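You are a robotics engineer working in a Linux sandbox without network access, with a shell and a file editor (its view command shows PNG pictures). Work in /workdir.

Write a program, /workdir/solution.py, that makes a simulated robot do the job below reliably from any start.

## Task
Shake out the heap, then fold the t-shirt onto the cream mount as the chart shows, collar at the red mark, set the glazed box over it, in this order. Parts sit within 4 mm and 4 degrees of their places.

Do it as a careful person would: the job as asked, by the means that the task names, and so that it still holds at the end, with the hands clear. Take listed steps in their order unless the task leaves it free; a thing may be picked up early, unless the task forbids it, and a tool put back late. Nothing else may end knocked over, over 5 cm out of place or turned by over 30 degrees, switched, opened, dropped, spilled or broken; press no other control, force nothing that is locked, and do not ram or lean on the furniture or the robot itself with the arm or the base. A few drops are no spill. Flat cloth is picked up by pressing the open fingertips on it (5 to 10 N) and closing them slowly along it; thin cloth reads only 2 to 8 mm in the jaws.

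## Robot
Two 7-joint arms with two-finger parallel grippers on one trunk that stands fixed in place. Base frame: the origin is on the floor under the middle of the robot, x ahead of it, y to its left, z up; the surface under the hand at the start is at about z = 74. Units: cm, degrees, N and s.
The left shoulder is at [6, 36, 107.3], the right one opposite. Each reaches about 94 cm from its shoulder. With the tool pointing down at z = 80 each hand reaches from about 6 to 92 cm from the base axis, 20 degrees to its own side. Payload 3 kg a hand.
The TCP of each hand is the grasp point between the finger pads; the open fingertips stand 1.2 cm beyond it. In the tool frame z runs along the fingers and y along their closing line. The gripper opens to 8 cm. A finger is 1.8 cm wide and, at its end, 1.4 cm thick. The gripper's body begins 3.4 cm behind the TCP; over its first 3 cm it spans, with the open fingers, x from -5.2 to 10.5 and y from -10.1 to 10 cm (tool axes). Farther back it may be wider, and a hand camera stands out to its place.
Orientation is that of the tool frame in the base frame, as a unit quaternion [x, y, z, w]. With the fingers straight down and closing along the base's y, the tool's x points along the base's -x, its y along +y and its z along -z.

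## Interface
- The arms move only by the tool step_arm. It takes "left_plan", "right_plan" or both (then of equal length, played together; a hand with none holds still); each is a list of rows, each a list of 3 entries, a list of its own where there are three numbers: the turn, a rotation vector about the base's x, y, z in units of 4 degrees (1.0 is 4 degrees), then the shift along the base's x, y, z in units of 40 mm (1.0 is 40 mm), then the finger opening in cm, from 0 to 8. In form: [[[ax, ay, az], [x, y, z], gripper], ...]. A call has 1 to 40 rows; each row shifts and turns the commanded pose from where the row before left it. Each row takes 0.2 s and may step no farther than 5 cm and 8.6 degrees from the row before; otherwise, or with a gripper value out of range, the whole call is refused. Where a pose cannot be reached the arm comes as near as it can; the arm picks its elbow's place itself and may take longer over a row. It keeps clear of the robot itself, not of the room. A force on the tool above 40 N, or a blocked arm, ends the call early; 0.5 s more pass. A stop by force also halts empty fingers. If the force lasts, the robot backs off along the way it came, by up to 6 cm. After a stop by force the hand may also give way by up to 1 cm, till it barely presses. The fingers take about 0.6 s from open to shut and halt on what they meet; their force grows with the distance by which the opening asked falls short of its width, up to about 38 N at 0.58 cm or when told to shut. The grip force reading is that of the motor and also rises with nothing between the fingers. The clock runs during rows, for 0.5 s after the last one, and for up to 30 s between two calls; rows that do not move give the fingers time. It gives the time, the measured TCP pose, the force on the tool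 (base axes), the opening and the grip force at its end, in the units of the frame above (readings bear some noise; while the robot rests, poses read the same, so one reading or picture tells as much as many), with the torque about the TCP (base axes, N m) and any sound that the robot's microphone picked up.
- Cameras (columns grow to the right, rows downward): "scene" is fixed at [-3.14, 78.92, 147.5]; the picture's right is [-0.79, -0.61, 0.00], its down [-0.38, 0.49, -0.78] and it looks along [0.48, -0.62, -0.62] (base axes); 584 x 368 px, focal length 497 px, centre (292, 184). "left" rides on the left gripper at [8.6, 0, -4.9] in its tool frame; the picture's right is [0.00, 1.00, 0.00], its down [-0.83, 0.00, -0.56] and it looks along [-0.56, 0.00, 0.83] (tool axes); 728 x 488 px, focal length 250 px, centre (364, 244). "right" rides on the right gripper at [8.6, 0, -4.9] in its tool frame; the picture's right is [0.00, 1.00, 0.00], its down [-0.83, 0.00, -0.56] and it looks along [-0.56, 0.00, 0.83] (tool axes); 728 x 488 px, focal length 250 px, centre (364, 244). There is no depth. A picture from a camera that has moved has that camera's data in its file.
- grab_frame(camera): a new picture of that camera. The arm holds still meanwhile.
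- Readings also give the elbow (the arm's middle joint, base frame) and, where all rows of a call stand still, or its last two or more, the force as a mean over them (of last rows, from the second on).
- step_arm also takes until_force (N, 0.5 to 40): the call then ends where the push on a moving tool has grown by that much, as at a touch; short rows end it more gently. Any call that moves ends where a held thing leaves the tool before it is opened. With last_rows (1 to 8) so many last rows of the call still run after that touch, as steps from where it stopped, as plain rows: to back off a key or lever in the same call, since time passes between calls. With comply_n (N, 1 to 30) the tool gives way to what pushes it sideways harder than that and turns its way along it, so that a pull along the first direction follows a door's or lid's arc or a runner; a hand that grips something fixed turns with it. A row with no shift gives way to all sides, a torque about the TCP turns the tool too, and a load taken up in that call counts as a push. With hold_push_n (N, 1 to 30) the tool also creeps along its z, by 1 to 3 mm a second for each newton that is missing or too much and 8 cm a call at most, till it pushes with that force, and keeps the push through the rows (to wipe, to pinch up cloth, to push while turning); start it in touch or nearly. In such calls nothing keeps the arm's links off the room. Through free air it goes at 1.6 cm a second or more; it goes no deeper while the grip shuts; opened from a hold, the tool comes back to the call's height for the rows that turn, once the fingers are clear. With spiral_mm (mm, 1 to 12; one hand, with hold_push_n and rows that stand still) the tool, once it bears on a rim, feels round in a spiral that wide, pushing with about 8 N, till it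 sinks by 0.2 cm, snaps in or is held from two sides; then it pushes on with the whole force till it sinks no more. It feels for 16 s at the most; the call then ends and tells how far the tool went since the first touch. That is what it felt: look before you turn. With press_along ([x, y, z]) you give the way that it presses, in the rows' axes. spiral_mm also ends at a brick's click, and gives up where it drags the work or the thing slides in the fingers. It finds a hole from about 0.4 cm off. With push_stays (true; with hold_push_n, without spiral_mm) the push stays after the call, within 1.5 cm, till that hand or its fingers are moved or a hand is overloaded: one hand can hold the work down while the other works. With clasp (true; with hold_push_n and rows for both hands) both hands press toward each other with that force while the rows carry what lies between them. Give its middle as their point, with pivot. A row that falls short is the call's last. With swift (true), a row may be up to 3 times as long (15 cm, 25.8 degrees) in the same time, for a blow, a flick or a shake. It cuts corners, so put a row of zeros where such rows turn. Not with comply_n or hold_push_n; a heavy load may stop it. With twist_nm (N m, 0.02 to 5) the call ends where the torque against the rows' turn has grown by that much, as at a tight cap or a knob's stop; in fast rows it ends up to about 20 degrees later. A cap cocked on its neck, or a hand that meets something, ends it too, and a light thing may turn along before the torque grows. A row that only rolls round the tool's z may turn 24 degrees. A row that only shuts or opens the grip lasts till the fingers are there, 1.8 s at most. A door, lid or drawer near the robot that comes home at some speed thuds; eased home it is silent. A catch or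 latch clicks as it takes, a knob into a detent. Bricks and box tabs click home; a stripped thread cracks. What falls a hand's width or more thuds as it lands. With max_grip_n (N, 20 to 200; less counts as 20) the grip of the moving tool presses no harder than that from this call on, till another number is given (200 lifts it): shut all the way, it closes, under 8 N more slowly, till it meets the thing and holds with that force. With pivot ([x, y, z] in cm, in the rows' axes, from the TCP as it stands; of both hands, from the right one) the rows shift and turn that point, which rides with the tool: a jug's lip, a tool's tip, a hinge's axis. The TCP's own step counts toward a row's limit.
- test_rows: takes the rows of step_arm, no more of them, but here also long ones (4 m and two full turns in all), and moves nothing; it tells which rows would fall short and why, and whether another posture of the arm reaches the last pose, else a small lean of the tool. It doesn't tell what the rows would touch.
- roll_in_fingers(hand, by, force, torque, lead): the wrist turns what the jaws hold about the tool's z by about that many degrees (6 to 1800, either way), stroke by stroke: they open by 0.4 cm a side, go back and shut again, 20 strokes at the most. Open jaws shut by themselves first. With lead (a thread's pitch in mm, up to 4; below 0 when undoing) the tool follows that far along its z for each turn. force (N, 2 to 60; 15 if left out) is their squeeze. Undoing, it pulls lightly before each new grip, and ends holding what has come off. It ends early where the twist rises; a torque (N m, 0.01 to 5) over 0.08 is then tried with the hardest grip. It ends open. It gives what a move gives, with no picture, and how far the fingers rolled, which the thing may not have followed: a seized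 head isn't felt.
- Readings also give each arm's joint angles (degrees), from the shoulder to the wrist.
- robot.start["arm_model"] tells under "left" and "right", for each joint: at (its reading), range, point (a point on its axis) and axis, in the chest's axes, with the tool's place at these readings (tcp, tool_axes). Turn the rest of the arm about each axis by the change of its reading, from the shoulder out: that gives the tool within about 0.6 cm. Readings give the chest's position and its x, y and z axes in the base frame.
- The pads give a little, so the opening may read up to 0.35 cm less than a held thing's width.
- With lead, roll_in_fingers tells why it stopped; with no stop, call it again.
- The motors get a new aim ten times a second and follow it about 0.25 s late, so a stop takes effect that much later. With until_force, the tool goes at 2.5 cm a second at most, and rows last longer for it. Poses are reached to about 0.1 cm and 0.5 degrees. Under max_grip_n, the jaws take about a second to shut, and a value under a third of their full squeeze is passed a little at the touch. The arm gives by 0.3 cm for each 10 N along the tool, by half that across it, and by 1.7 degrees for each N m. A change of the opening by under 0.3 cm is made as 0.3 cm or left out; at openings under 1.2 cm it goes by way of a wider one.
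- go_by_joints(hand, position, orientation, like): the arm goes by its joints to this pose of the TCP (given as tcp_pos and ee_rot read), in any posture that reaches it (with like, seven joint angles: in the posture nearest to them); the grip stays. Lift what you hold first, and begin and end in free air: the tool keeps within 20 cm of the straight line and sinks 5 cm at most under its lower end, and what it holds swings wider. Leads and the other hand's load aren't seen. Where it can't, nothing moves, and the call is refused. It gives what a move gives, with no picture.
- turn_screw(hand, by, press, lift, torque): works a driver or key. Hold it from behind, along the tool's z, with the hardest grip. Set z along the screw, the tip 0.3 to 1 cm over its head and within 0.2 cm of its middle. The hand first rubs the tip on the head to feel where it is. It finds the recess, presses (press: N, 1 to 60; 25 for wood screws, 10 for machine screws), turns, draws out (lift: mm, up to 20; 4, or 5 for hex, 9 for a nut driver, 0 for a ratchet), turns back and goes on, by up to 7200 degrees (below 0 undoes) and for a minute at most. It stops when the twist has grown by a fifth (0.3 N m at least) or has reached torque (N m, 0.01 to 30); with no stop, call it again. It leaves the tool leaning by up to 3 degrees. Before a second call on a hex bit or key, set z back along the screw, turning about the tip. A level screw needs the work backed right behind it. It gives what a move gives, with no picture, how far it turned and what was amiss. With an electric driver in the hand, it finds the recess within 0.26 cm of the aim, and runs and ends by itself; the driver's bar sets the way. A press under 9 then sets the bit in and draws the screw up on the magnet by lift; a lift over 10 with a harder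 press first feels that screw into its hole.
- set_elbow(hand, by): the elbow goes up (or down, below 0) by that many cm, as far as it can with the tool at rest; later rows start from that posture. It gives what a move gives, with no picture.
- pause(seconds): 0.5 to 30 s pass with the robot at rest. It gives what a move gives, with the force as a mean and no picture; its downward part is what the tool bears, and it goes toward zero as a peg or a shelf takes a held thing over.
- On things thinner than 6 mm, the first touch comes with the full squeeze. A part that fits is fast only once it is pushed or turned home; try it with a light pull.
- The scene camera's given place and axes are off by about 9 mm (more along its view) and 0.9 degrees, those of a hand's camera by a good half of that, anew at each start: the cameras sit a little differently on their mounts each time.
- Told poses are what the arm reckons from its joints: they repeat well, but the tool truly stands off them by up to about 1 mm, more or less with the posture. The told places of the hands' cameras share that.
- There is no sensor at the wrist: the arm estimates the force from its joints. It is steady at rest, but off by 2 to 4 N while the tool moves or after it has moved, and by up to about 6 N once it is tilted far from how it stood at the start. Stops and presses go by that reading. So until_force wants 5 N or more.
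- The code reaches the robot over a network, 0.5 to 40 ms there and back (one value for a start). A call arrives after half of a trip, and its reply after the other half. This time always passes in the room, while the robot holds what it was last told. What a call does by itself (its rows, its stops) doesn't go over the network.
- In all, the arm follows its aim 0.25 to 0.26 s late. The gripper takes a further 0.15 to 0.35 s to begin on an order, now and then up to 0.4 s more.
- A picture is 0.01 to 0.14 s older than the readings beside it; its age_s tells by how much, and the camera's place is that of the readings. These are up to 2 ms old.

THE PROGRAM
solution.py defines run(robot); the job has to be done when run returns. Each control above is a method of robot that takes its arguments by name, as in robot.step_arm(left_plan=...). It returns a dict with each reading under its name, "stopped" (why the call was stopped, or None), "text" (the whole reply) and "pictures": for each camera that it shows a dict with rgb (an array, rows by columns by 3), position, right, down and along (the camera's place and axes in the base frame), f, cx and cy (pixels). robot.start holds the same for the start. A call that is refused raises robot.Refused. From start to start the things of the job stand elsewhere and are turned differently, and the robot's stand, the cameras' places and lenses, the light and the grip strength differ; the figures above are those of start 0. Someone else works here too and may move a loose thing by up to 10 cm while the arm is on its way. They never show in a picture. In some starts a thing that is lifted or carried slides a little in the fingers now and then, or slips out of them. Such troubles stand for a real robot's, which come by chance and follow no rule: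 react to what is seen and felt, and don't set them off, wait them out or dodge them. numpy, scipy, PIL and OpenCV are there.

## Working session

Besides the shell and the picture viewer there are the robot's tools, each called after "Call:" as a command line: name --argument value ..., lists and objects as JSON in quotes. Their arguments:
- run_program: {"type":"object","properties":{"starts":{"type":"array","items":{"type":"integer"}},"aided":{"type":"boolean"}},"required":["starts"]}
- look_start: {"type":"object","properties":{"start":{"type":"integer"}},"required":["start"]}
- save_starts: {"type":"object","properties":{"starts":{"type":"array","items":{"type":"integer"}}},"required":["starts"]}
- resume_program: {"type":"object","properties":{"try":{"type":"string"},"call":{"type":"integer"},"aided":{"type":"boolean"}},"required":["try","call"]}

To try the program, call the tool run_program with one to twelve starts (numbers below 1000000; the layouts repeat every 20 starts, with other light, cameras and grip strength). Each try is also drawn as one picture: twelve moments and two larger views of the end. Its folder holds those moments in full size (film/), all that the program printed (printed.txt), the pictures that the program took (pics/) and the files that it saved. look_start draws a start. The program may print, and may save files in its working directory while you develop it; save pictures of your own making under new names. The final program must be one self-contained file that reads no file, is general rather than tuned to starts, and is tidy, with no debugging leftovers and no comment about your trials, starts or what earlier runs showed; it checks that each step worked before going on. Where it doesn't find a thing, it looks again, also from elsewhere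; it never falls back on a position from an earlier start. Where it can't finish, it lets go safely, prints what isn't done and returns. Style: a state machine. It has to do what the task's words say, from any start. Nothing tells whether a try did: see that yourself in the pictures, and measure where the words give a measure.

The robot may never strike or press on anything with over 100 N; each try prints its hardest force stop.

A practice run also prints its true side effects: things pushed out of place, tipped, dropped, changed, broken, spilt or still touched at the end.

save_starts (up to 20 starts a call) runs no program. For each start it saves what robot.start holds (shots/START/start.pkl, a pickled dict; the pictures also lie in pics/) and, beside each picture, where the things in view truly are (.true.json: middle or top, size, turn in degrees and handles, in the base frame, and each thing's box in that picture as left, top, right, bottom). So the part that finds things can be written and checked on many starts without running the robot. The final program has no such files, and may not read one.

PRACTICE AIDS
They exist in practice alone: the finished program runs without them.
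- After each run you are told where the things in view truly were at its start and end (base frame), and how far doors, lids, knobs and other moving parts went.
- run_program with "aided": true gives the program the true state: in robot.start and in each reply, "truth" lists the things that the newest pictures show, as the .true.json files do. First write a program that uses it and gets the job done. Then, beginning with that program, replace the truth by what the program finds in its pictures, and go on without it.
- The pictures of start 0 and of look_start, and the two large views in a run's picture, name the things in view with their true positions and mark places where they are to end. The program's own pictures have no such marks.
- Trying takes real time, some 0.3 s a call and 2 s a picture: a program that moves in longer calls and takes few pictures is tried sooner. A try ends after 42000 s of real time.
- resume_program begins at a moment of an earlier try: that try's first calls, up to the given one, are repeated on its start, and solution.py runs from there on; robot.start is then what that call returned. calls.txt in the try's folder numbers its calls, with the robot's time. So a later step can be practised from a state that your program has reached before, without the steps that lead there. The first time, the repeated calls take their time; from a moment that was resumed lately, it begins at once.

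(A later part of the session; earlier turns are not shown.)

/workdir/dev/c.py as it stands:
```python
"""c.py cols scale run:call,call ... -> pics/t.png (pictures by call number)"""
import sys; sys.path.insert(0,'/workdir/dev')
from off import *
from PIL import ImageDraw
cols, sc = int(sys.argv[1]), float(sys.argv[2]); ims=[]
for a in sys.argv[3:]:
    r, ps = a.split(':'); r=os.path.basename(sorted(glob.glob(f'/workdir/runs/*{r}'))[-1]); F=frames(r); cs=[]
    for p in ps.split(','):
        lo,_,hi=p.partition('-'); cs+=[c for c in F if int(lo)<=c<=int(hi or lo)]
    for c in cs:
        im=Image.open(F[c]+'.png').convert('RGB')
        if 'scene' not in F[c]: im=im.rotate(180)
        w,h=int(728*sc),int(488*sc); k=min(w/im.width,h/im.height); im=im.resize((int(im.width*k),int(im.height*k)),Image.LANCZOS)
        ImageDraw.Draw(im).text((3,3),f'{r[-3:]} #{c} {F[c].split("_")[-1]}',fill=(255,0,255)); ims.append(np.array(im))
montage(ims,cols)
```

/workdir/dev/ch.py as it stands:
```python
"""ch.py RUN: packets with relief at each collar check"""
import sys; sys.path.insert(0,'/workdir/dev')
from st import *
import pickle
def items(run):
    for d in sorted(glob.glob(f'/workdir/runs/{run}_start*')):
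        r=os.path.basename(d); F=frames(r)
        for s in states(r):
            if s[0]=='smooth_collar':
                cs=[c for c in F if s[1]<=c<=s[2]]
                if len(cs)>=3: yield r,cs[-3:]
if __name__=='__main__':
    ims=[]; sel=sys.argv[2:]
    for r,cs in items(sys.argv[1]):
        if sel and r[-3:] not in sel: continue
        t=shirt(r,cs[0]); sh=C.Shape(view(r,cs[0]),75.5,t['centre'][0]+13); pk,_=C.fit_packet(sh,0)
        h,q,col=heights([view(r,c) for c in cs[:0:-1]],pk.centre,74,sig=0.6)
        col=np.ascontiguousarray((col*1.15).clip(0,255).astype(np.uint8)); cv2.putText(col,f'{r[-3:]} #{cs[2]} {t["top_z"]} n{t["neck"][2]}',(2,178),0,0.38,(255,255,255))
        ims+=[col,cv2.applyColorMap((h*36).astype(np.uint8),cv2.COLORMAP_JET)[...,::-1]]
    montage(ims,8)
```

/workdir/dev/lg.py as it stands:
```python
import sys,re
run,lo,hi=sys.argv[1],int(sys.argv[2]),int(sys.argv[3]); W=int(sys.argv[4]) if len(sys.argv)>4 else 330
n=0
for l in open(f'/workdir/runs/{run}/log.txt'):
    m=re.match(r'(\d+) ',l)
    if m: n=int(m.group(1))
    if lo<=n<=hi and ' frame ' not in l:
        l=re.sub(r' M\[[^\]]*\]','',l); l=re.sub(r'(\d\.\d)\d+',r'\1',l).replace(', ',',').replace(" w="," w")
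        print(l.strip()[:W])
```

```bash
cd /workdir; python3 dev/lg.py 022_start807 102 160 420; python3 dev/lg.py 022_start807 207 216 420
```

```text
STATE turn_over
103 t=219.4 w4408 n=7 ['swift'] l [54.0,42.1,111.0] F[-0.3,-0.1,1.4] g7.9/0 J[-115,31,118,125,-28,72,15] E15 | r [54.0,-42.0,110.9] F[0.8,1.1,-0.6] g8.0/0 J[-55,-18,44,126,14,67,-18] E-7
104 t=224.8 w4423 n=0 ['hand','position','orientation','like'] l [54.0,42.1,110.9] F[-0.3,0.7,-0.7] g7.9/0 J[-7,-12,0,127,0,66,-7] E0
105 t=226.8 w4428 n=0 ['hand','position','orientation','like'] r [54.0,-42.0,110.9] F[0.0,0.2,0.4] g8.0/0 J[-7,-12,-1,127,0,66,-7] E0
106 t=228.8 w4435 n=6 ['swift'] l [49.9,16.0,88.0] F[-0.5,1.7,1.2] g7.9/0 J[8,8,16,141,-5,31,28] E1 | r [49.8,-15.9,87.9] F[0.2,0.3,0.2] g8.0/0 J[8,9,16,141,-5,31,28] E1
107 t=231.1 w4444 n=0 ['hand','position','orientation','like'] l [50.0,16.0,88.0] F[-0.4,0.9,0.9] g7.9/0 J[-51,31,73,138,-46,43,57] E16
108 t=233.5 w4452 n=0 ['hand','position','orientation','like'] r [49.9,-16.0,88.0] F[0.0,0.8,-0.6] g8.0/0 J[-51,31,73,138,-46,43,57] E16
109 test left hand would fall short: row 9 (row 9: joint 4 at its end (1 is at the shoulder); short by 5.4 cm and 0.0 degrees; another posture of the arm reaches the last pose)
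110 test left hand would fall short: row 9 (row 9: joint 4 at its end (1 is at the shoulder); short by 5.4 cm and 0.0 degrees; another posture of the arm reaches the last pose)
111 test left hand would fall short: row 9 (row 9: joint 4 at its end (1 is at the shoulder); short by 5.4 cm and 0.0 degrees; another posture of the arm reaches the last pose)
112 test right hand would fall short: row 37,38,39,40 (row 37: the arm would meet the robot's body; short by 3.0 cm and 0.0 degrees; another posture of the arm reaches the last pose)
113 test right hand would fall short: row 37,38,39,40 (row 37: the arm would meet the robot's body; short by 3.0 cm and 0.0 degrees; another posture of the arm reaches the last pose)
114 test right hand would fall short: row 37,38,39,40 (row 37: the arm would meet the robot's body; short by 2.9 cm and 0.0 degrees; another posture of the arm reaches the last pose)
TROUBLE the hands can't get at the cloth l [50.0,16.0,88.0,0.1,-0.0,0.1] F[0.0,1.0,0.2] g7.9/0 | r [50.0,-16.0,88.0,-0.1,0.0,0.0] F[0.0,0.8,-0.6] g8.0/0
115 t=235.8 w4476 n=5 [] l [49.9,20.0,90.4] F[-1.5,0.3,0.7] g3.5/0 J[-65,29,83,141,-43,44,51] E15 | r [49.9,-19.9,90.4] F[-0.5,1.7,-0.1] g3.4/0 J[-65,28,82,141,-43,44,50] E15
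116 t=237.3 w4482 n=5 ['swift'] l [53.9,41.9,111.0] F[-0.6,0.6,0.2] g3.5/0 J[-106,43,114,124,-39,79,24] E20 | r [53.9,-42.0,111.0] F[0.9,1.6,-0.9] g3.4/0 J[-106,43,113,124,-39,79,24] E20
117 t=241.3 w4496 n=0 ['hand','position','orientation','like'] l [53.8,42.0,111.0] F[-0.5,1.2,-1.1] g3.5/0 J[-7,-13,0,127,0,65,-7] E-0
118 t=245.4 w4512 n=0 ['hand','position','orientation','like'] r [53.9,-41.9,111.0] F[1.8,0.8,0.4] g3.4/0 J[-7,-13,0,127,0,66,-7] E-0
STATE sort_out
119 t=247.7 w4520 n=8 ['swift'] l [45.0,44.0,104.0] F[-0.6,2.6,0.9] g8.0/0 J[-9,-24,-3,148,-1,56,-11] E1 | r [44.1,-0.0,104.2] F[0.4,0.5,0.0] g8.0/0 J[14,8,25,111,11,78,36] E2
STATE turn_over
121 t=249.5 w4528 n=5 ['swift'] l [49.9,16.0,88.0] F[-1.3,1.7,0.2] g8.0/0 J[7,9,17,141,-5,31,28] E1 | r [49.9,-15.9,88.0] F[0.2,1.8,0.4] g8.0/0 J[8,9,16,141,-5,31,28] E1
122 t=251.9 w4538 n=0 ['hand','position','orientation','like'] l [49.9,16.0,88.0] F[-1.2,0.3,0.4] g8.0/0 J[-51,31,73,138,-46,42,57] E16
123 t=254.2 w4547 n=0 ['hand','position','orientation','like'] r [49.9,-15.9,87.9] F[0.0,0.7,-0.4] g8.0/0 J[-51,31,73,138,-47,43,57] E16
124 test left hand would fall short: row 9 (row 9: joint 4 at its end (1 is at the shoulder); short by 5.4 cm and 0.0 degrees; another posture of the arm reaches the last pose)
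125 test left hand would fall short: row 9 (row 9: joint 4 at its end (1 is at the shoulder); short by 5.4 cm and 0.0 degrees; another posture of the arm reaches the last pose)
126 test left hand would fall short: row 9 (row 9: joint 4 at its end (1 is at the shoulder); short by 5.4 cm and 0.0 degrees; another posture of the arm reaches the last pose)
127 test right hand would fall short: row 36,37,38,39,40 (row 36: joint 4 at its end (1 is at the shoulder); short by 0.5 cm and 0.0 degrees; another posture of the arm reaches the last pose)
128 test every row is in reach
129 t=257.2 w4576 n=12 [] l [49.8,12.2,82.0] F[-1.2,2.9,0.6] g3.6/0 J[-35,47,62,124,-41,56,51] E19 | r [29.1,18.9,82.0] F[0.9,0.4,-0.1] g3.6/0 J[17,48,53,112,-52,49,102] E16
132 t=258.5 w4600 n=3 [] l [50.0,12.2,75.9] F[-0.8,2.7,1.8] g3.6/0 J[-30,54,54,121,-47,52,53] E19 | r [29.2,18.9,76.0] F[0.7,0.4,0.5] g3.6/0 J[22,54,47,110,-57,45,104] E16
133 t=265.2 w4879 n=10 ['hold_push_n'] l [49.8,12.2,75.6] F[-1.8,1.7,8.7] g0.2/41 J[-30,54,54,121,-47,52,53] E19 | r [29.2,19.0,75.4] F[0.4,-1.4,7.6] g0.2/42 J[22,54,46,109,-57,45,104] E16
134 t=271.8 w5178 n=23 ['swift'] l [48.6,-14.0,75.8] F[-2.1,3.3,2.2] g0.2/41 J[2,72,58,89,-57,62,76] E17 | r [27.8,-20.1,75.8] F[1.1,1.4,0.5] g0.2/42 J[48,17,-23,171,-44,-10,69] E-0
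135 t=274.6 w5251 n=9 [] l [48.7,-14.2,80.8] F[-0.6,0.4,-0.1] g2.6/0 J[1,67,61,91,-54,65,76] E17 | r [28.3,-22.8,79.1] F[0.1,1.2,-0.6] g2.5/0 J[0,6,13,174,-59,1,72] E4 ["right hand out of reach,approached as far as the arm can: row 6 (row 6: the arm would meet the robot's body; short by 4.0 cm and 0.0 degrees)"]
STATE sort_out
136 t=275.3 w5253 n=14 ['swift'] l [48.6,-14.2,82.4] F[-1.0,1.4,-0.4] g2.6/0 J[0,66,63,91,-54,67,76] E17 | r [28.5,-22.9,79.2] F[-0.6,0.5,-0.8] g2.5/0 J[-6,5,20,174,-57,2,70] E4 ["right hand out of reach,approached as far as the arm can: row 1 (row 1: the arm would meet the robot's body; short by 3.2 cm and 0.0 degrees)"]
138 t=276.6 w5258 n=12 ['swift'] l [48.7,-14.2,83.5] F[-0.2,2.4,-0.4] g8.0/0 J[0,66,63,92,-53,68,76] E17 | r [28.5,-22.9,79.2] F[-0.7,0.6,-0.8] g8.0/0 J[-6,5,19,174,-57,2,70] E4 ["right hand out of reach,approached as far as the arm can: row 1 (row 1: the arm would meet the robot's body; short by 3.4 cm and 0.0 degrees)"]
140 t=277.4 w5262 n=14 ['swift'] l [48.7,-14.2,84.3] F[-0.9,0.6,0.5] g8.0/0 J[0,65,64,92,-52,68,76] E17 | r [28.5,-22.9,79.2] F[-0.7,0.5,-0.8] g8.0/0 J[-6,5,19,174,-57,2,70] E4 ["right hand out of reach,approached as far as the arm can: row 1 (row 1: the arm would meet the robot's body; short by 3.4 cm and 0.0 degrees)"]
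142 t=278.2 w5265 n=16 ['swift'] l [48.7,-14.2,85.0] F[0.7,0.7,-0.8] g8.0/0 J[-1,64,64,92,-52,68,75] E17 | r [28.5,-22.9,79.2] F[-0.7,0.6,-0.7] g8.0/0 J[-6,5,19,174,-57,2,70] E4 ["right hand out of reach,approached as far as the arm can: row 1 (row 1: the arm would meet the robot's body; short by 3.4 cm and 0.0 degrees)"]
TROUBLE the shirt is not to be seen l [48.7,-14.3,85.0,0.3,10.1,0.1] F[0.7,0.7,-0.8] g8.0/0 | r [28.5,-23.0,79.2,0.1,-0.2,0.3] F[-0.7,0.6,-0.7] g8.0/0
144 t=279.8 w5270 n=14 [] l [48.7,-14.2,86.3] F[1.2,2.2,-2.4] g3.4/0 J[-1,63,65,92,-51,69,75] E17 | r [28.5,-22.9,79.2] F[-0.7,0.6,-0.8] g3.4/0 J[-6,5,19,174,-57,2,70] E4 ['right hand out of reach,approached as far as the arm can: row 2 (row 2: joint 4 at its end (1 is at the shoulder); short by 1.2 cm and 0.0 degrees)']
145 t=280.5 w5272 n=13 ['swift'] l [48.7,-14.2,86.2] F[1.0,2.2,-2.3] g3.4/0 J[-1,63,65,92,-51,69,75] E17 | r [28.5,-22.9,79.2] F[-0.8,0.6,-0.8] g3.4/0 J[-6,5,19,174,-57,2,70] E4 ["right hand out of reach,approached as far as the arm can: row 1 (row 1: the arm would meet the robot's body; short by 3.4 cm and 0.0 degrees)"]
146 t=282.9 w5279 n=0 ['hand','position','orientation','like'] l [48.7,-14.2,86.2] F[-1.2,1.0,-0.3] g3.4/0 J[44,37,4,95,6,55,44] E1
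147 t=286.4 w5286 n=0 ['hand','position','orientation','like'] r [28.5,-22.9,79.2] F[0.2,1.5,0.0] g3.4/0 J[64,5,-18,174,56,2,-10] E-4
STATE sort_out
148 t=288.4 w5292 n=14 ['swift'] l [48.7,-14.2,86.2] F[0.0,1.0,-1.0] g3.4/0 J[44,38,4,95,6,55,44] E1 | r [37.7,-22.9,85.7] F[-1.1,0.8,0.3] g3.4/0 J[138,17,-106,164,41,26,-6] E-10 ['right hand out of reach,approached as far as the arm can: row 4 (row 4: the arm would meet the other arm; short by 2.3 cm and 0.0 degrees)']
150 t=289.9 w5299 n=9 ['swift'] l [48.7,-14.2,86.2] F[0.2,0.5,-1.9] g7.9/0 J[45,37,4,95,6,55,44] E1 | r [37.7,-22.9,85.7] F[0.0,2.0,0.3] g7.9/0 J[138,17,-106,164,41,25,-7] E-10 ['right hand out of reach,approached as far as the arm can: row 1 (row 1: the arm would meet the other arm; short by 2.3 cm and 0.0 degrees)']
152 t=290.6 w5302 n=11 ['swift'] l [48.7,-14.2,86.2] F[0.0,0.6,-1.9] g7.9/0 J[45,37,4,95,6,55,44] E1 | r [37.7,-22.9,85.7] F[0.1,2.0,0.3] g7.9/0 J[138,17,-106,164,41,25,-7] E-10 ['right hand out of reach,approached as far as the arm can: row 1 (row 1: the arm would meet the other arm; short by 2.5 cm and 0.0 degrees)']
154 t=291.4 w5306 n=13 ['swift'] l [48.7,-14.2,86.2] F[0.3,0.4,-2.2] g7.9/0 J[45,37,4,95,6,55,44] E1 | r [37.7,-22.9,85.7] F[-0.1,1.9,0.4] g7.9/0 J[138,17,-106,164,41,25,-7] E-10 ['right hand out of reach,approached as far as the arm can: row 1 (row 1: the arm would meet the other arm; short by 2.5 cm and 0.0 degrees)']
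TROUBLE the shirt is not to be seen l [48.7,-14.3,86.3,0.3,10.2,0.1] F[0.3,0.4,-2.2] g7.9/0 | r [37.8,-23.0,85.7,0.6,-0.7,0.3] F[-0.1,1.9,0.4] g7.9/0
156 t=295.9 w5320 n=10 [] l [48.6,10.7,88.7] F[0.6,3.2,0.7] g3.5/0 J[-22,19,51,131,-13,46,39] E7 | r [39.8,-22.9,88.2] F[-0.5,0.8,-0.2] g3.5/0 J[142,19,-113,161,36,31,-5] E-10
157 t=297.8 w5325 n=6 ['swift'] l [54.0,42.0,111.0] F[0.3,0.2,1.7] g3.5/0 J[-44,-15,34,126,9,67,-15] E-5 | r [53.9,-42.0,110.9] F[0.8,0.9,-0.6] g3.5/0 J[124,18,-135,126,14,67,-18] E-7
158 t=299.5 w5330 n=0 ['hand','position','orientation','like'] l [54.0,42.0,111.0] F[1.2,1.6,2.6] g3.5/0 J[-7,-12,0,127,0,66,-7] E-0
159 t=304.1 w5342 n=0 ['hand','position','orientation','like'] r [53.8,-41.9,110.8] F[0.8,0.7,-0.8] g3.5/0 J[-6,-13,-1,127,0,66,-7] E0
STATE sort_out
160 t=306.4 w5349 n=8 ['swift'] l [44.9,43.9,104.0] F[-1.0,0.6,0.1] g8.0/0 J[-9,-24,-2,148,-2,56,-10] E1 | r [44.1,-0.0,104.2] F[0.3,1.0,0.9] g8.0/0 J[15,8,24,111,10,78,36] E2
STATE fold_top
208 t=411.4 w6733 n=7 ['swift'] l [54.0,42.0,111.0] F[-0.7,0.4,-0.1] g8.0/0 J[-29,-13,20,127,5,66,-11] E-3 | r [54.2,-41.8,111.0] F[0.1,1.2,-0.4] g8.0/0 J[-14,-12,7,126,2,66,-8] E-1
209 t=413.6 w6739 n=5 ['swift'] l [49.9,16.0,87.9] F[1.2,1.7,1.0] g8.0/0 J[-13,10,36,141,-12,32,33] E4 | r [49.8,-16.0,88.0] F[0.1,1.7,0.5] g8.0/0 J[0,9,23,141,-7,31,29] E2
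210 t=415.4 w6744 n=0 ['hand','position','orientation','like'] l [49.9,16.0,87.9] F[0.2,2.7,-0.1] g8.0/0 J[-51,31,73,138,-47,43,57] E16
211 t=417.5 w6751 n=0 ['hand','position','orientation','like'] r [49.8,-16.1,88.0] F[-0.7,0.6,-0.6] g8.0/0 J[-52,31,73,138,-47,43,57] E16
212 test left hand would fall short: row 16,17,18 (row 16: the arm would meet the robot's body; short by 1.1 cm and 0.0 degrees; another posture of the arm reaches the last pose)
right hand would fall short: row 17 (row 17: the arm would meet the robot's body; short by 0.9 cm and 0.0 degrees; another postu
213 test left hand would fall short: row 16,17,18 (row 16: the arm would meet the robot's body; short by 1.2 cm and 0.0 degrees; another posture of the arm reaches the last pose)
right hand would fall short: row 17,18 (row 17: the arm would meet the robot's body; short by 1.0 cm and 0.0 degrees; another p
214 test left hand would fall short: row 17,18 (row 17: the arm would meet the robot's body; short by 1.3 cm and 0.0 degrees; another posture of the arm reaches the last pose)
right hand would fall short: row 18 (row 18: the arm would meet the robot's body; short by 1.1 cm and 0.0 degrees; another posture o
215 test left hand would fall short: row 17,18,19 (row 17: the arm would meet the robot's body; short by 1.7 cm and 0.0 degrees; another posture of the arm reaches the last pose)
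right hand would fall short: row 17,18,19 (row 17: the arm would meet the robot's body; short by 0.4 cm and 0.0 degrees; anoth
TROUBLE the hands can't get at the cloth l [50.0,16.0,88.0,0.3,-0.0,0.3] F[0.4,1.9,0.1] g8.0/0 | r [49.9,-16.1,88.1,0.3,-0.1,-0.3] F[-0.7,0.6,-0.6] g8.0/0
216 t=419.6 w6773 n=5 [] l [49.8,20.0,90.4] F[1.5,1.5,0.1] g3.5/0 J[-65,28,83,141,-42,44,50] E15 | r [49.8,-20.0,90.5] F[0.6,1.0,-0.9] g3.4/0 J[-66,28,83,141,-43,44,50] E15
```

```bash
cd /workdir; python3 dev/c.py 3 0.7 022_start807:194,201,207
```

```text
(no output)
```

View /workdir/pics/t.png

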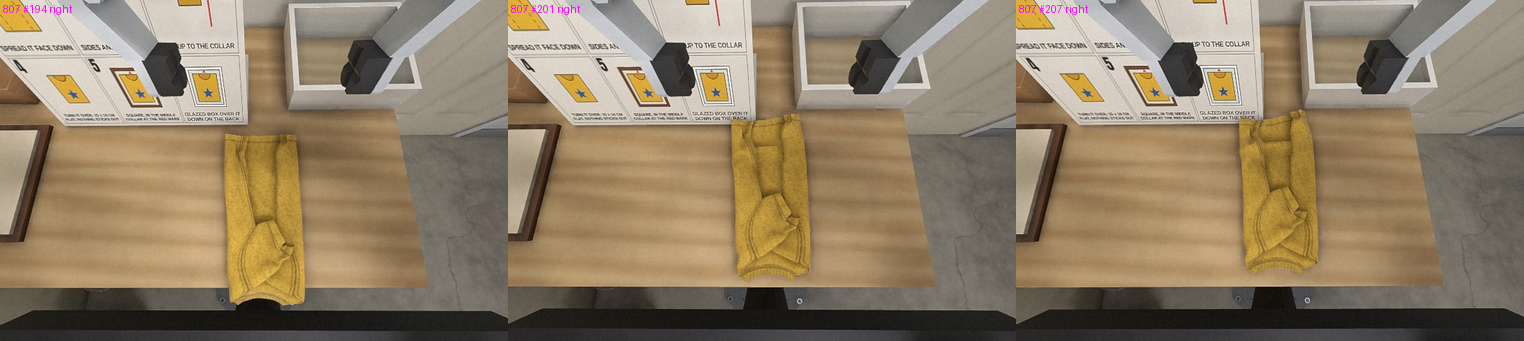

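```bash
cd /workdir; ls runs | grep ^022; ls runs/022_start689; for r in runs/022_start*; do echo $r; grep -a "frame left" $r/log.txt | grep -a "neck" | tail -1 | cut -c1-900; done
```

```text
022_start644
022_start666
022_start689
022_start711
022_start732
022_start754
022_start777
022_start798
022_start807
022_start830
022_start848
022_start873
calls.txt
film
film.png
log.txt
pics
printed.txt
solution.py
runs/022_start644
376 frame left [{'centre': [44.0, 58.3, 76.7], 'corners': [[36.5, 51.0, 78.1], [51.7, 50.1, 77.8], [52.8, 64.8, 75.6], [36.6, 66.3, 77.3]], 'top_z': 78.7, 'own_corners': [[50.4, 62.5, 76.3], [49.4, 55.7, 76.8], [47.8, 56.5, 75.9], [45.5, 54.2, 77.1]], 'lies_open': 0.29, 'neck': [52.6, 57.3, 75.7]}, {'centre': [44.2, 58.5, 78.4], 'yaw': 90.0, 'tilt': 0}, {'centre': [44.1, 58.7, 75.0], 'yaw': -90.0, 'tilt': 0}]
runs/022_start666
228 frame left [{'centre': [43.5, 59.0, 76.7], 'corners': [[35.7, 65.5, 76.4], [36.1, 51.6, 78.0], [53.2, 53.3, 76.5], [51.8, 67.1, 76.3]], 'top_z': 79.0, 'own_corners': [[49.1, 62.8, 76.3], [48.5, 53.8, 76.8], [45.0, 64.3, 77.3], [46.6, 58.5, 76.0]], 'lies_open': 0.3, 'neck': [52.5, 59.9, 75.7]}, {'centre': [44.0, 58.5, 78.4], 'yaw': 90.0, 'tilt': 0}, {'centre': [44.0, 58.6, 75.0], 'yaw': -90.0, 'tilt': 0}]
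runs/022_start689
261 frame left [{'centre': [48.7, 63.1, 76.7], 'corners': [[40.9, 55.6, 77.3], [55.8, 54.6, 78.7], [56.1, 72.0, 76.3], [42.7, 71.0, 76.5]], 'top_z': 79.2, 'own_corners': [[55.4, 72.0, 75.7], [54.3, 58.5, 76.7], [52.9, 64.1, 76.1], [49.6, 59.7, 77.4]], 'lies_open': 0.3, 'neck': [57.6, 63.4, 75.7]}, {'centre': [49.1, 63.3, 78.4], 'yaw': -90.0, 'tilt': 0}, {'centre': [49.1, 63.4, 75.0], 'yaw': -90.0, 'tilt': 0}]
runs/022_start711
276 frame left [{'centre': [43.4, 63.5, 76.8], 'corners': [[36.3, 70.7, 76.7], [36.5, 55.8, 78.1], [49.2, 54.3, 76.2], [52.0, 70.7, 76.4]], 'top_z': 79.3, 'own_corners': [[48.8, 65.9, 76.3], [49.2, 60.1, 77.1], [44.1, 67.9, 77.2], [46.5, 61.2, 76.1]], 'lies_open': 0.29, 'neck': [52.5, 63.2, 75.8]}, {'centre': [44.0, 63.7, 78.4], 'yaw': 90.0, 'tilt': 0}, {'centre': [44.0, 63.6, 75.0], 'yaw': -90.0, 'tilt': 0}]
runs/022_start732
152 frame left [{'centre': [51.7, 2.0, 75.4], 'corners': [[44.3, -4.5, 75.1], [59.5, -6.6, 75.0], [60.6, 7.8, 75.3], [45.9, 10.4, 75.9]], 'top_z': 78.1, 'own_corners': [[58.3, 2.2, 74.7], [59.1, -3.1, 75.4], [56.1, 3.3, 75.4], [53.2, 2.6, 75.3]], 'lies_open': 0.27, 'neck': [52.6, 0.6, 77.0]}, {'centre': [76.6, -19.7, 77.5], 'yaw': 180.0, 'tilt': 0}]
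runs/022_start754
289 frame left [{'centre': [48.4, 63.7, 76.7], 'corners': [[40.4, 56.4, 77.5], [56.5, 56.3, 76.4], [58.1, 71.2, 76.1], [42.2, 71.6, 76.3]], 'top_z': 78.8, 'own_corners': [[54.5, 68.1, 76.4], [53.2, 60.1, 76.5], [49.5, 65.8, 76.3], [51.5, 60.1, 76.9]], 'lies_open': 0.3, 'neck': [57.8, 63.7, 75.9]}, {'centre': [49.1, 63.6, 78.4], 'yaw': -90.0, 'tilt': 0}, {'centre': [49.1, 63.6, 75.0], 'yaw': -90.0, 'tilt': 0}]
runs/022_start777
44 frame left [{'centre': [45.0, 25.1, 77.1], 'corners': [[39.2, 31.1, 74.7], [35.7, 24.6, 76.2], [53.6, 20.7, 74.7], [52.7, 30.4, 74.2]], 'top_z': 83.1, 'own_corners': [[48.2, 27.3, 74.1], [50.0, 20.4, 74.1], [48.9, 18.9, 74.1], [38.6, 29.9, 74.1]], 'lies_open': 0.21, 'neck': [44.7, 20.8, 77.8]}, {'centre': [71.5, -19.4, 77.5], 'yaw': 0.0, 'tilt': 0}, {'centre': [44.0, 58.5, 75.0], 'yaw': -90.0, 'tilt': 0}]
runs/022_start798
232 frame left [{'centre': [48.4, 63.7, 76.7], 'corners': [[41.1, 70.7, 77.2], [42.1, 56.3, 76.6], [54.8, 54.2, 76.4], [56.7, 70.0, 75.7]], 'top_z': 79.1, 'own_corners': [[56.1, 66.1, 76.4], [54.8, 59.7, 76.4], [49.8, 67.5, 77.5], [48.5, 69.0, 76.3]], 'lies_open': 0.27, 'neck': [56.5, 65.0, 76.1]}, {'centre': [48.9, 63.3, 78.4], 'yaw': -90.0, 'tilt': 0}, {'centre': [48.9, 63.5, 75.0], 'yaw': -90.0, 'tilt': 0}]
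runs/022_start807
190 frame left [{'centre': [36.1, -0.4, 74.7], 'corners': [[19.8, 5.3, 72.5], [20.8, -7.0, 74.7], [53.4, -8.4, 75.0], [54.0, 7.3, 74.2]], 'top_z': 77.6, 'own_corners': [[53.2, 5.3, 75.9], [52.8, -5.5, 75.7], [27.2, 4.0, 75.0], [28.4, -2.8, 75.6]], 'lies_open': 0.53, 'neck': [20.9, 0.6, 72.8]}, {'centre': [71.1, -19.4, 77.5], 'yaw': -180.0, 'tilt': 0}]
runs/022_start830
178 frame left [{'centre': [46.9, -3.9, 75.4], 'corners': [[39.8, -10.8, 76.1], [53.5, -10.9, 74.9], [54.6, 3.6, 75.0], [40.3, 4.3, 74.7]], 'top_z': 78.7, 'own_corners': [[54.2, -0.4, 75.6], [52.6, -6.0, 75.1], [52.8, -2.9, 75.5], [49.3, -8.0, 75.0]], 'lies_open': 0.24, 'neck': [48.3, -3.6, 77.4]}, {'centre': [71.6, -19.5, 77.5], 'yaw': 0.0, 'tilt': 0}]
runs/022_start848
195 frame left [{'centre': [57.6, 1.0, 75.3], 'corners': [[50.4, 8.6, 75.0], [51.5, -6.8, 76.2], [66.5, -5.7, 74.2], [65.5, 9.3, 74.2]], 'top_z': 78.3, 'own_corners': [[65.0, 5.6, 75.5], [64.8, -1.1, 75.6], [57.2, -4.5, 75.2], [61.1, -1.0, 74.9]], 'lies_open': 0.27, 'neck': [57.9, 1.7, 76.3]}, {'centre': [81.5, -10.0, 77.5], 'yaw': 180.0, 'tilt': 0}]
runs/022_start873
185 frame left [{'centre': [53.6, 58.8, 76.7], 'corners': [[46.1, 66.4, 76.7], [46.4, 51.3, 77.0], [60.8, 50.4, 75.7], [61.8, 66.2, 77.7]], 'top_z': 79.0, 'own_corners': [[60.5, 61.7, 76.5], [59.7, 56.0, 76.2], [56.5, 60.8, 77.3], [54.9, 62.9, 76.4]], 'lies_open': 0.28, 'neck': [62.5, 59.1, 75.7]}, {'centre': [54.0, 58.6, 78.4], 'yaw': 90.0, 'tilt': 0}, {'centre': [54.0, 58.6, 75.0], 'yaw': -90.0, 'tilt': 0}]
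```

```bash
cd /workdir; cat /tmp/n.py 2>/dev/null | head -50; cat dev/mflat.py; sed -n 1,60p dev/mock.py
```

```text
import sys; sys.path.insert(0,'/workdir/dev')
from ch import *
from scipy.ndimage import gaussian_filter as gf
def hm(views,packet,floor):
    points = packet.world(np.moveaxis(np.mgrid[-6.5:0:0.12, -6:6:0.12], 0, -1) + [packet.size[0] / 2, 0])
    hs, sc = np.arange(0, 6, 0.2), []
    for h in hs:
        a, b = (np.log(v.sample(C.at(points, floor + h))[0][..., :2].sum(axis=-1)) for v in views)
        a, b = a - gf(a, 3), b - gf(b, 3)
        sc.append(gf(a * b, 5) / np.sqrt(gf(a * a, 5) * gf(b * b, 5) + 1e-12))
    return hs[np.argmax(sc, axis=0)], np.max(sc,axis=0)
X,Y=np.mgrid[-6.5:0:0.12, -6:6:0.12]
for r,cs in items('022'):
    t=shirt(r,cs[0]); sh=C.Shape(view(r,cs[0]),75.5,t['centre'][0]+13); pk,_=C.fit_packet(sh,0)
    h,q=hm([view(r,c) for c in cs[1:]],pk,74)
    m=(X>-4.5)&(X<-1.5)&(abs(Y)<2); m2=(X>-5)&(X<-1.5)&(abs(Y)<5.5)
    co=np.array(t['corners'])[:,:2]; 
    print(r[-3:],cs[2],'top %.1f neck %.1f'%(t['top_z']-74,t['neck'][2]-74),'mid',np.percentile(h[m],[20,50,80]).round(1),'q%.2f'%np.median(q[m]),'wide',np.percentile(h[m2],[50,75,90]).round(1),'seen %.1fx%.1f'%pk.size,'true',np.ptp(pk.local(co),axis=0).round(1))
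"""mflat.py START ANGLE FACE : the mock from a flat shirt"""
import sys; sys.path.insert(0,'/workdir/dev')
from mock import *
import os
def flat(angle, face):
    def f(uv, m):
        if os.environ.get('STRIP'):
            u=uv[:,0]; z=74.1+0.5*(abs(u)>7.5); uv=np.c_[np.where(abs(u)>7.5,np.sign(u)*(15-abs(u)),u),uv[:,1]]
        p = np.c_[uv[:,1]-16.5, uv[:,0]*face] @ np.array([[math.cos(angle), math.sin(angle)], [-math.sin(angle), math.cos(angle)]])
        return np.c_[p + [m[0]-3.5, m[1]-33 if os.environ['FLAT']=='1' else max(0,m[1]-65)], np.full(len(uv), 74.1)]
    return f
os.environ.setdefault('FLAT','1')
for a in sys.argv[1:]:
    s,ang,face=a.split(','); play(int(s), flat(math.radians(float(ang)), int(face)))
"""Offline stand-in: kinematic hands, a PBD shirt, a painted world. For logic checks only."""
import sys, os, pickle, json, math, time
import numpy as np, cv2
from PIL import Image
from scipy.spatial import Delaunay
from scipy.spatial.transform import Rotation as Rot
from off import truth as load_truth
H = ('left', 'right'); SH = {'left': np.array([6, 36, 107.3]), 'right': np.array([6, -36, 107.3])}
HALF = [(0, 0), (12.3, 0), (12.3, 9), (11.8, 18.5), (14.4, 16.8), (19.2, 22.6), (12.3, 29), (4.2, 33), (0, 32)]
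OUT = np.array(HALF + [(-u, v) for u, v in HALF[-2:0:-1]], np.float32)
def inside(poly, p): return cv2.pointPolygonTest(poly, (float(p[0]), float(p[1])), True)

class Cloth:
    def __init__(self):
        pts = []
        for a, b in zip(OUT, np.roll(OUT, -1, 0)):
            n = max(1, round(np.linalg.norm(b - a) / 2)); pts += [a + (b - a) * k / n for k in range(n)]
        pts += [(u + (j % 2), v) for j, v in enumerate(np.arange(1.8, 33, 1.75)) for u in np.arange(-20, 20, 2.0) if inside(OUT, (u + (j % 2), v)) > 1.1]
        self.uv = np.array(pts, float)
        self.tri = np.array([t for t in Delaunay(self.uv).simplices if inside(OUT, self.uv[t].mean(0)) > 0.05])
        E = {}
        for t in self.tri:
            for k in range(3): E.setdefault(tuple(sorted((t[k], t[(k + 1) % 3]))), []).append(t[(k + 2) % 3])
        self.groups = self.colour(list(E)); self.bend = np.array([v for v in E.values() if len(v) == 2])
        self.bl = np.linalg.norm(self.uv[self.bend[:, 0]] - self.uv[self.bend[:, 1]], axis=1)
        self.x = np.c_[self.uv, np.full(len(self.uv), 74.1)]; self.v = np.zeros_like(self.x); self.air = np.zeros(len(self.x)); self.pins = {}; self.awake = 0; self.t = 0
        near = lambda p: int(np.linalg.norm(self.uv - p, axis=1).argmin())
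        self.marks = [near(p) for p in ((-12.3, 0), (12.3, 0), (-19.2, 22.6), (19.2, 22.6), (0, 32))]
    def colour(self, E):
        G = []
        for e in E:
            for g, used in G:
                if e[0] not in used and e[1] not in used: g.append(e); used |= set(e); break
            else: G.append(([e], set(e)))
        return [(np.array(g)[:, 0], np.array(g)[:, 1], np.linalg.norm(self.uv[np.array(g)[:, 0]] - self.uv[np.array(g)[:, 1]], axis=1)) for g, _ in G]
    def step(self, dt, frames, floor):
        self.t += dt
        x0 = self.x; x = x0 + (self.v * 0.97 + [0, 0, -981 * dt]) * dt; fz = floor(x0) + 0.1
        push = np.zeros(len(x))
        for it in range(3):
            d = x[self.bend[:, 1]] - x[self.bend[:, 0]]; L = np.sqrt((d * d).sum(1)) + 1e-6; c = d * (0.03 * (1 - self.bl / L))[:, None]
            np.add.at(x, self.bend[:, 0], c); np.add.at(x, self.bend[:, 1], -c)
            for a, b, l in self.groups:
                d = x[b] - x[a]; k = 1 - l / (np.sqrt((d * d).sum(1)) + 1e-6); c = d * (np.where(k > 0, 0.5, 0.2) * k)[:, None]; x[a] += c; x[b] -= c
            for h, (idx, off, tether) in self.pins.items():
                p, R = frames[h]; d = x - p; L = np.sqrt((d * d).sum(1)) + 1e-6; x = p + d * np.minimum(1, tether / L)[:, None]; x[idx] = p + off @ R.T
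            pen = np.maximum(fz - x[:, 2], 0); push += pen; x[:, 2] += pen
            d = x[:, :2] - x0[:, :2]; L = np.sqrt((d * d).sum(1)) + 1e-9; x[:, :2] -= d * np.minimum(1, 0.8 * pen / L)[:, None]
        self.v = (x - x0) / dt; self.x = x; self.air[x[:, 2] > fz + 0.8] = self.t
    def pinch(self, h, p, R, width):
        l = (self.x - p) @ R
        idx = np.where((abs(l[:, 0]) < 1.4) & (abs(l[:, 1]) < width / 2 + 1.0) & (l[:, 2] > -1.5) & (l[:, 2] < 2.2))[0]
        if not len(idx): return 0
        off = l[idx] * [1, 0.1, 0] + np.c_[np.zeros((len(idx), 2)), np.minimum(1.0, abs(l[idx, 1]) - width / 2 + 1.0)]
        self.pins[h] = (idx, off, np.linalg.norm(self.uv[:, None] - self.uv[idx], axis=2).min(1) * 1.02 + 1.6); return min(0.3 + 0.05 * len(idx), 1.0)

class Mock:
    class Refused(Exception): pass
    def __init__(self, s, out=None, flat=None):
        self.start = pickle.load(open(f'/workdir/shots/{s % 20}/start.pkl', 'rb')); self.rng = rng = np.random.default_rng(s); self.out = out
```

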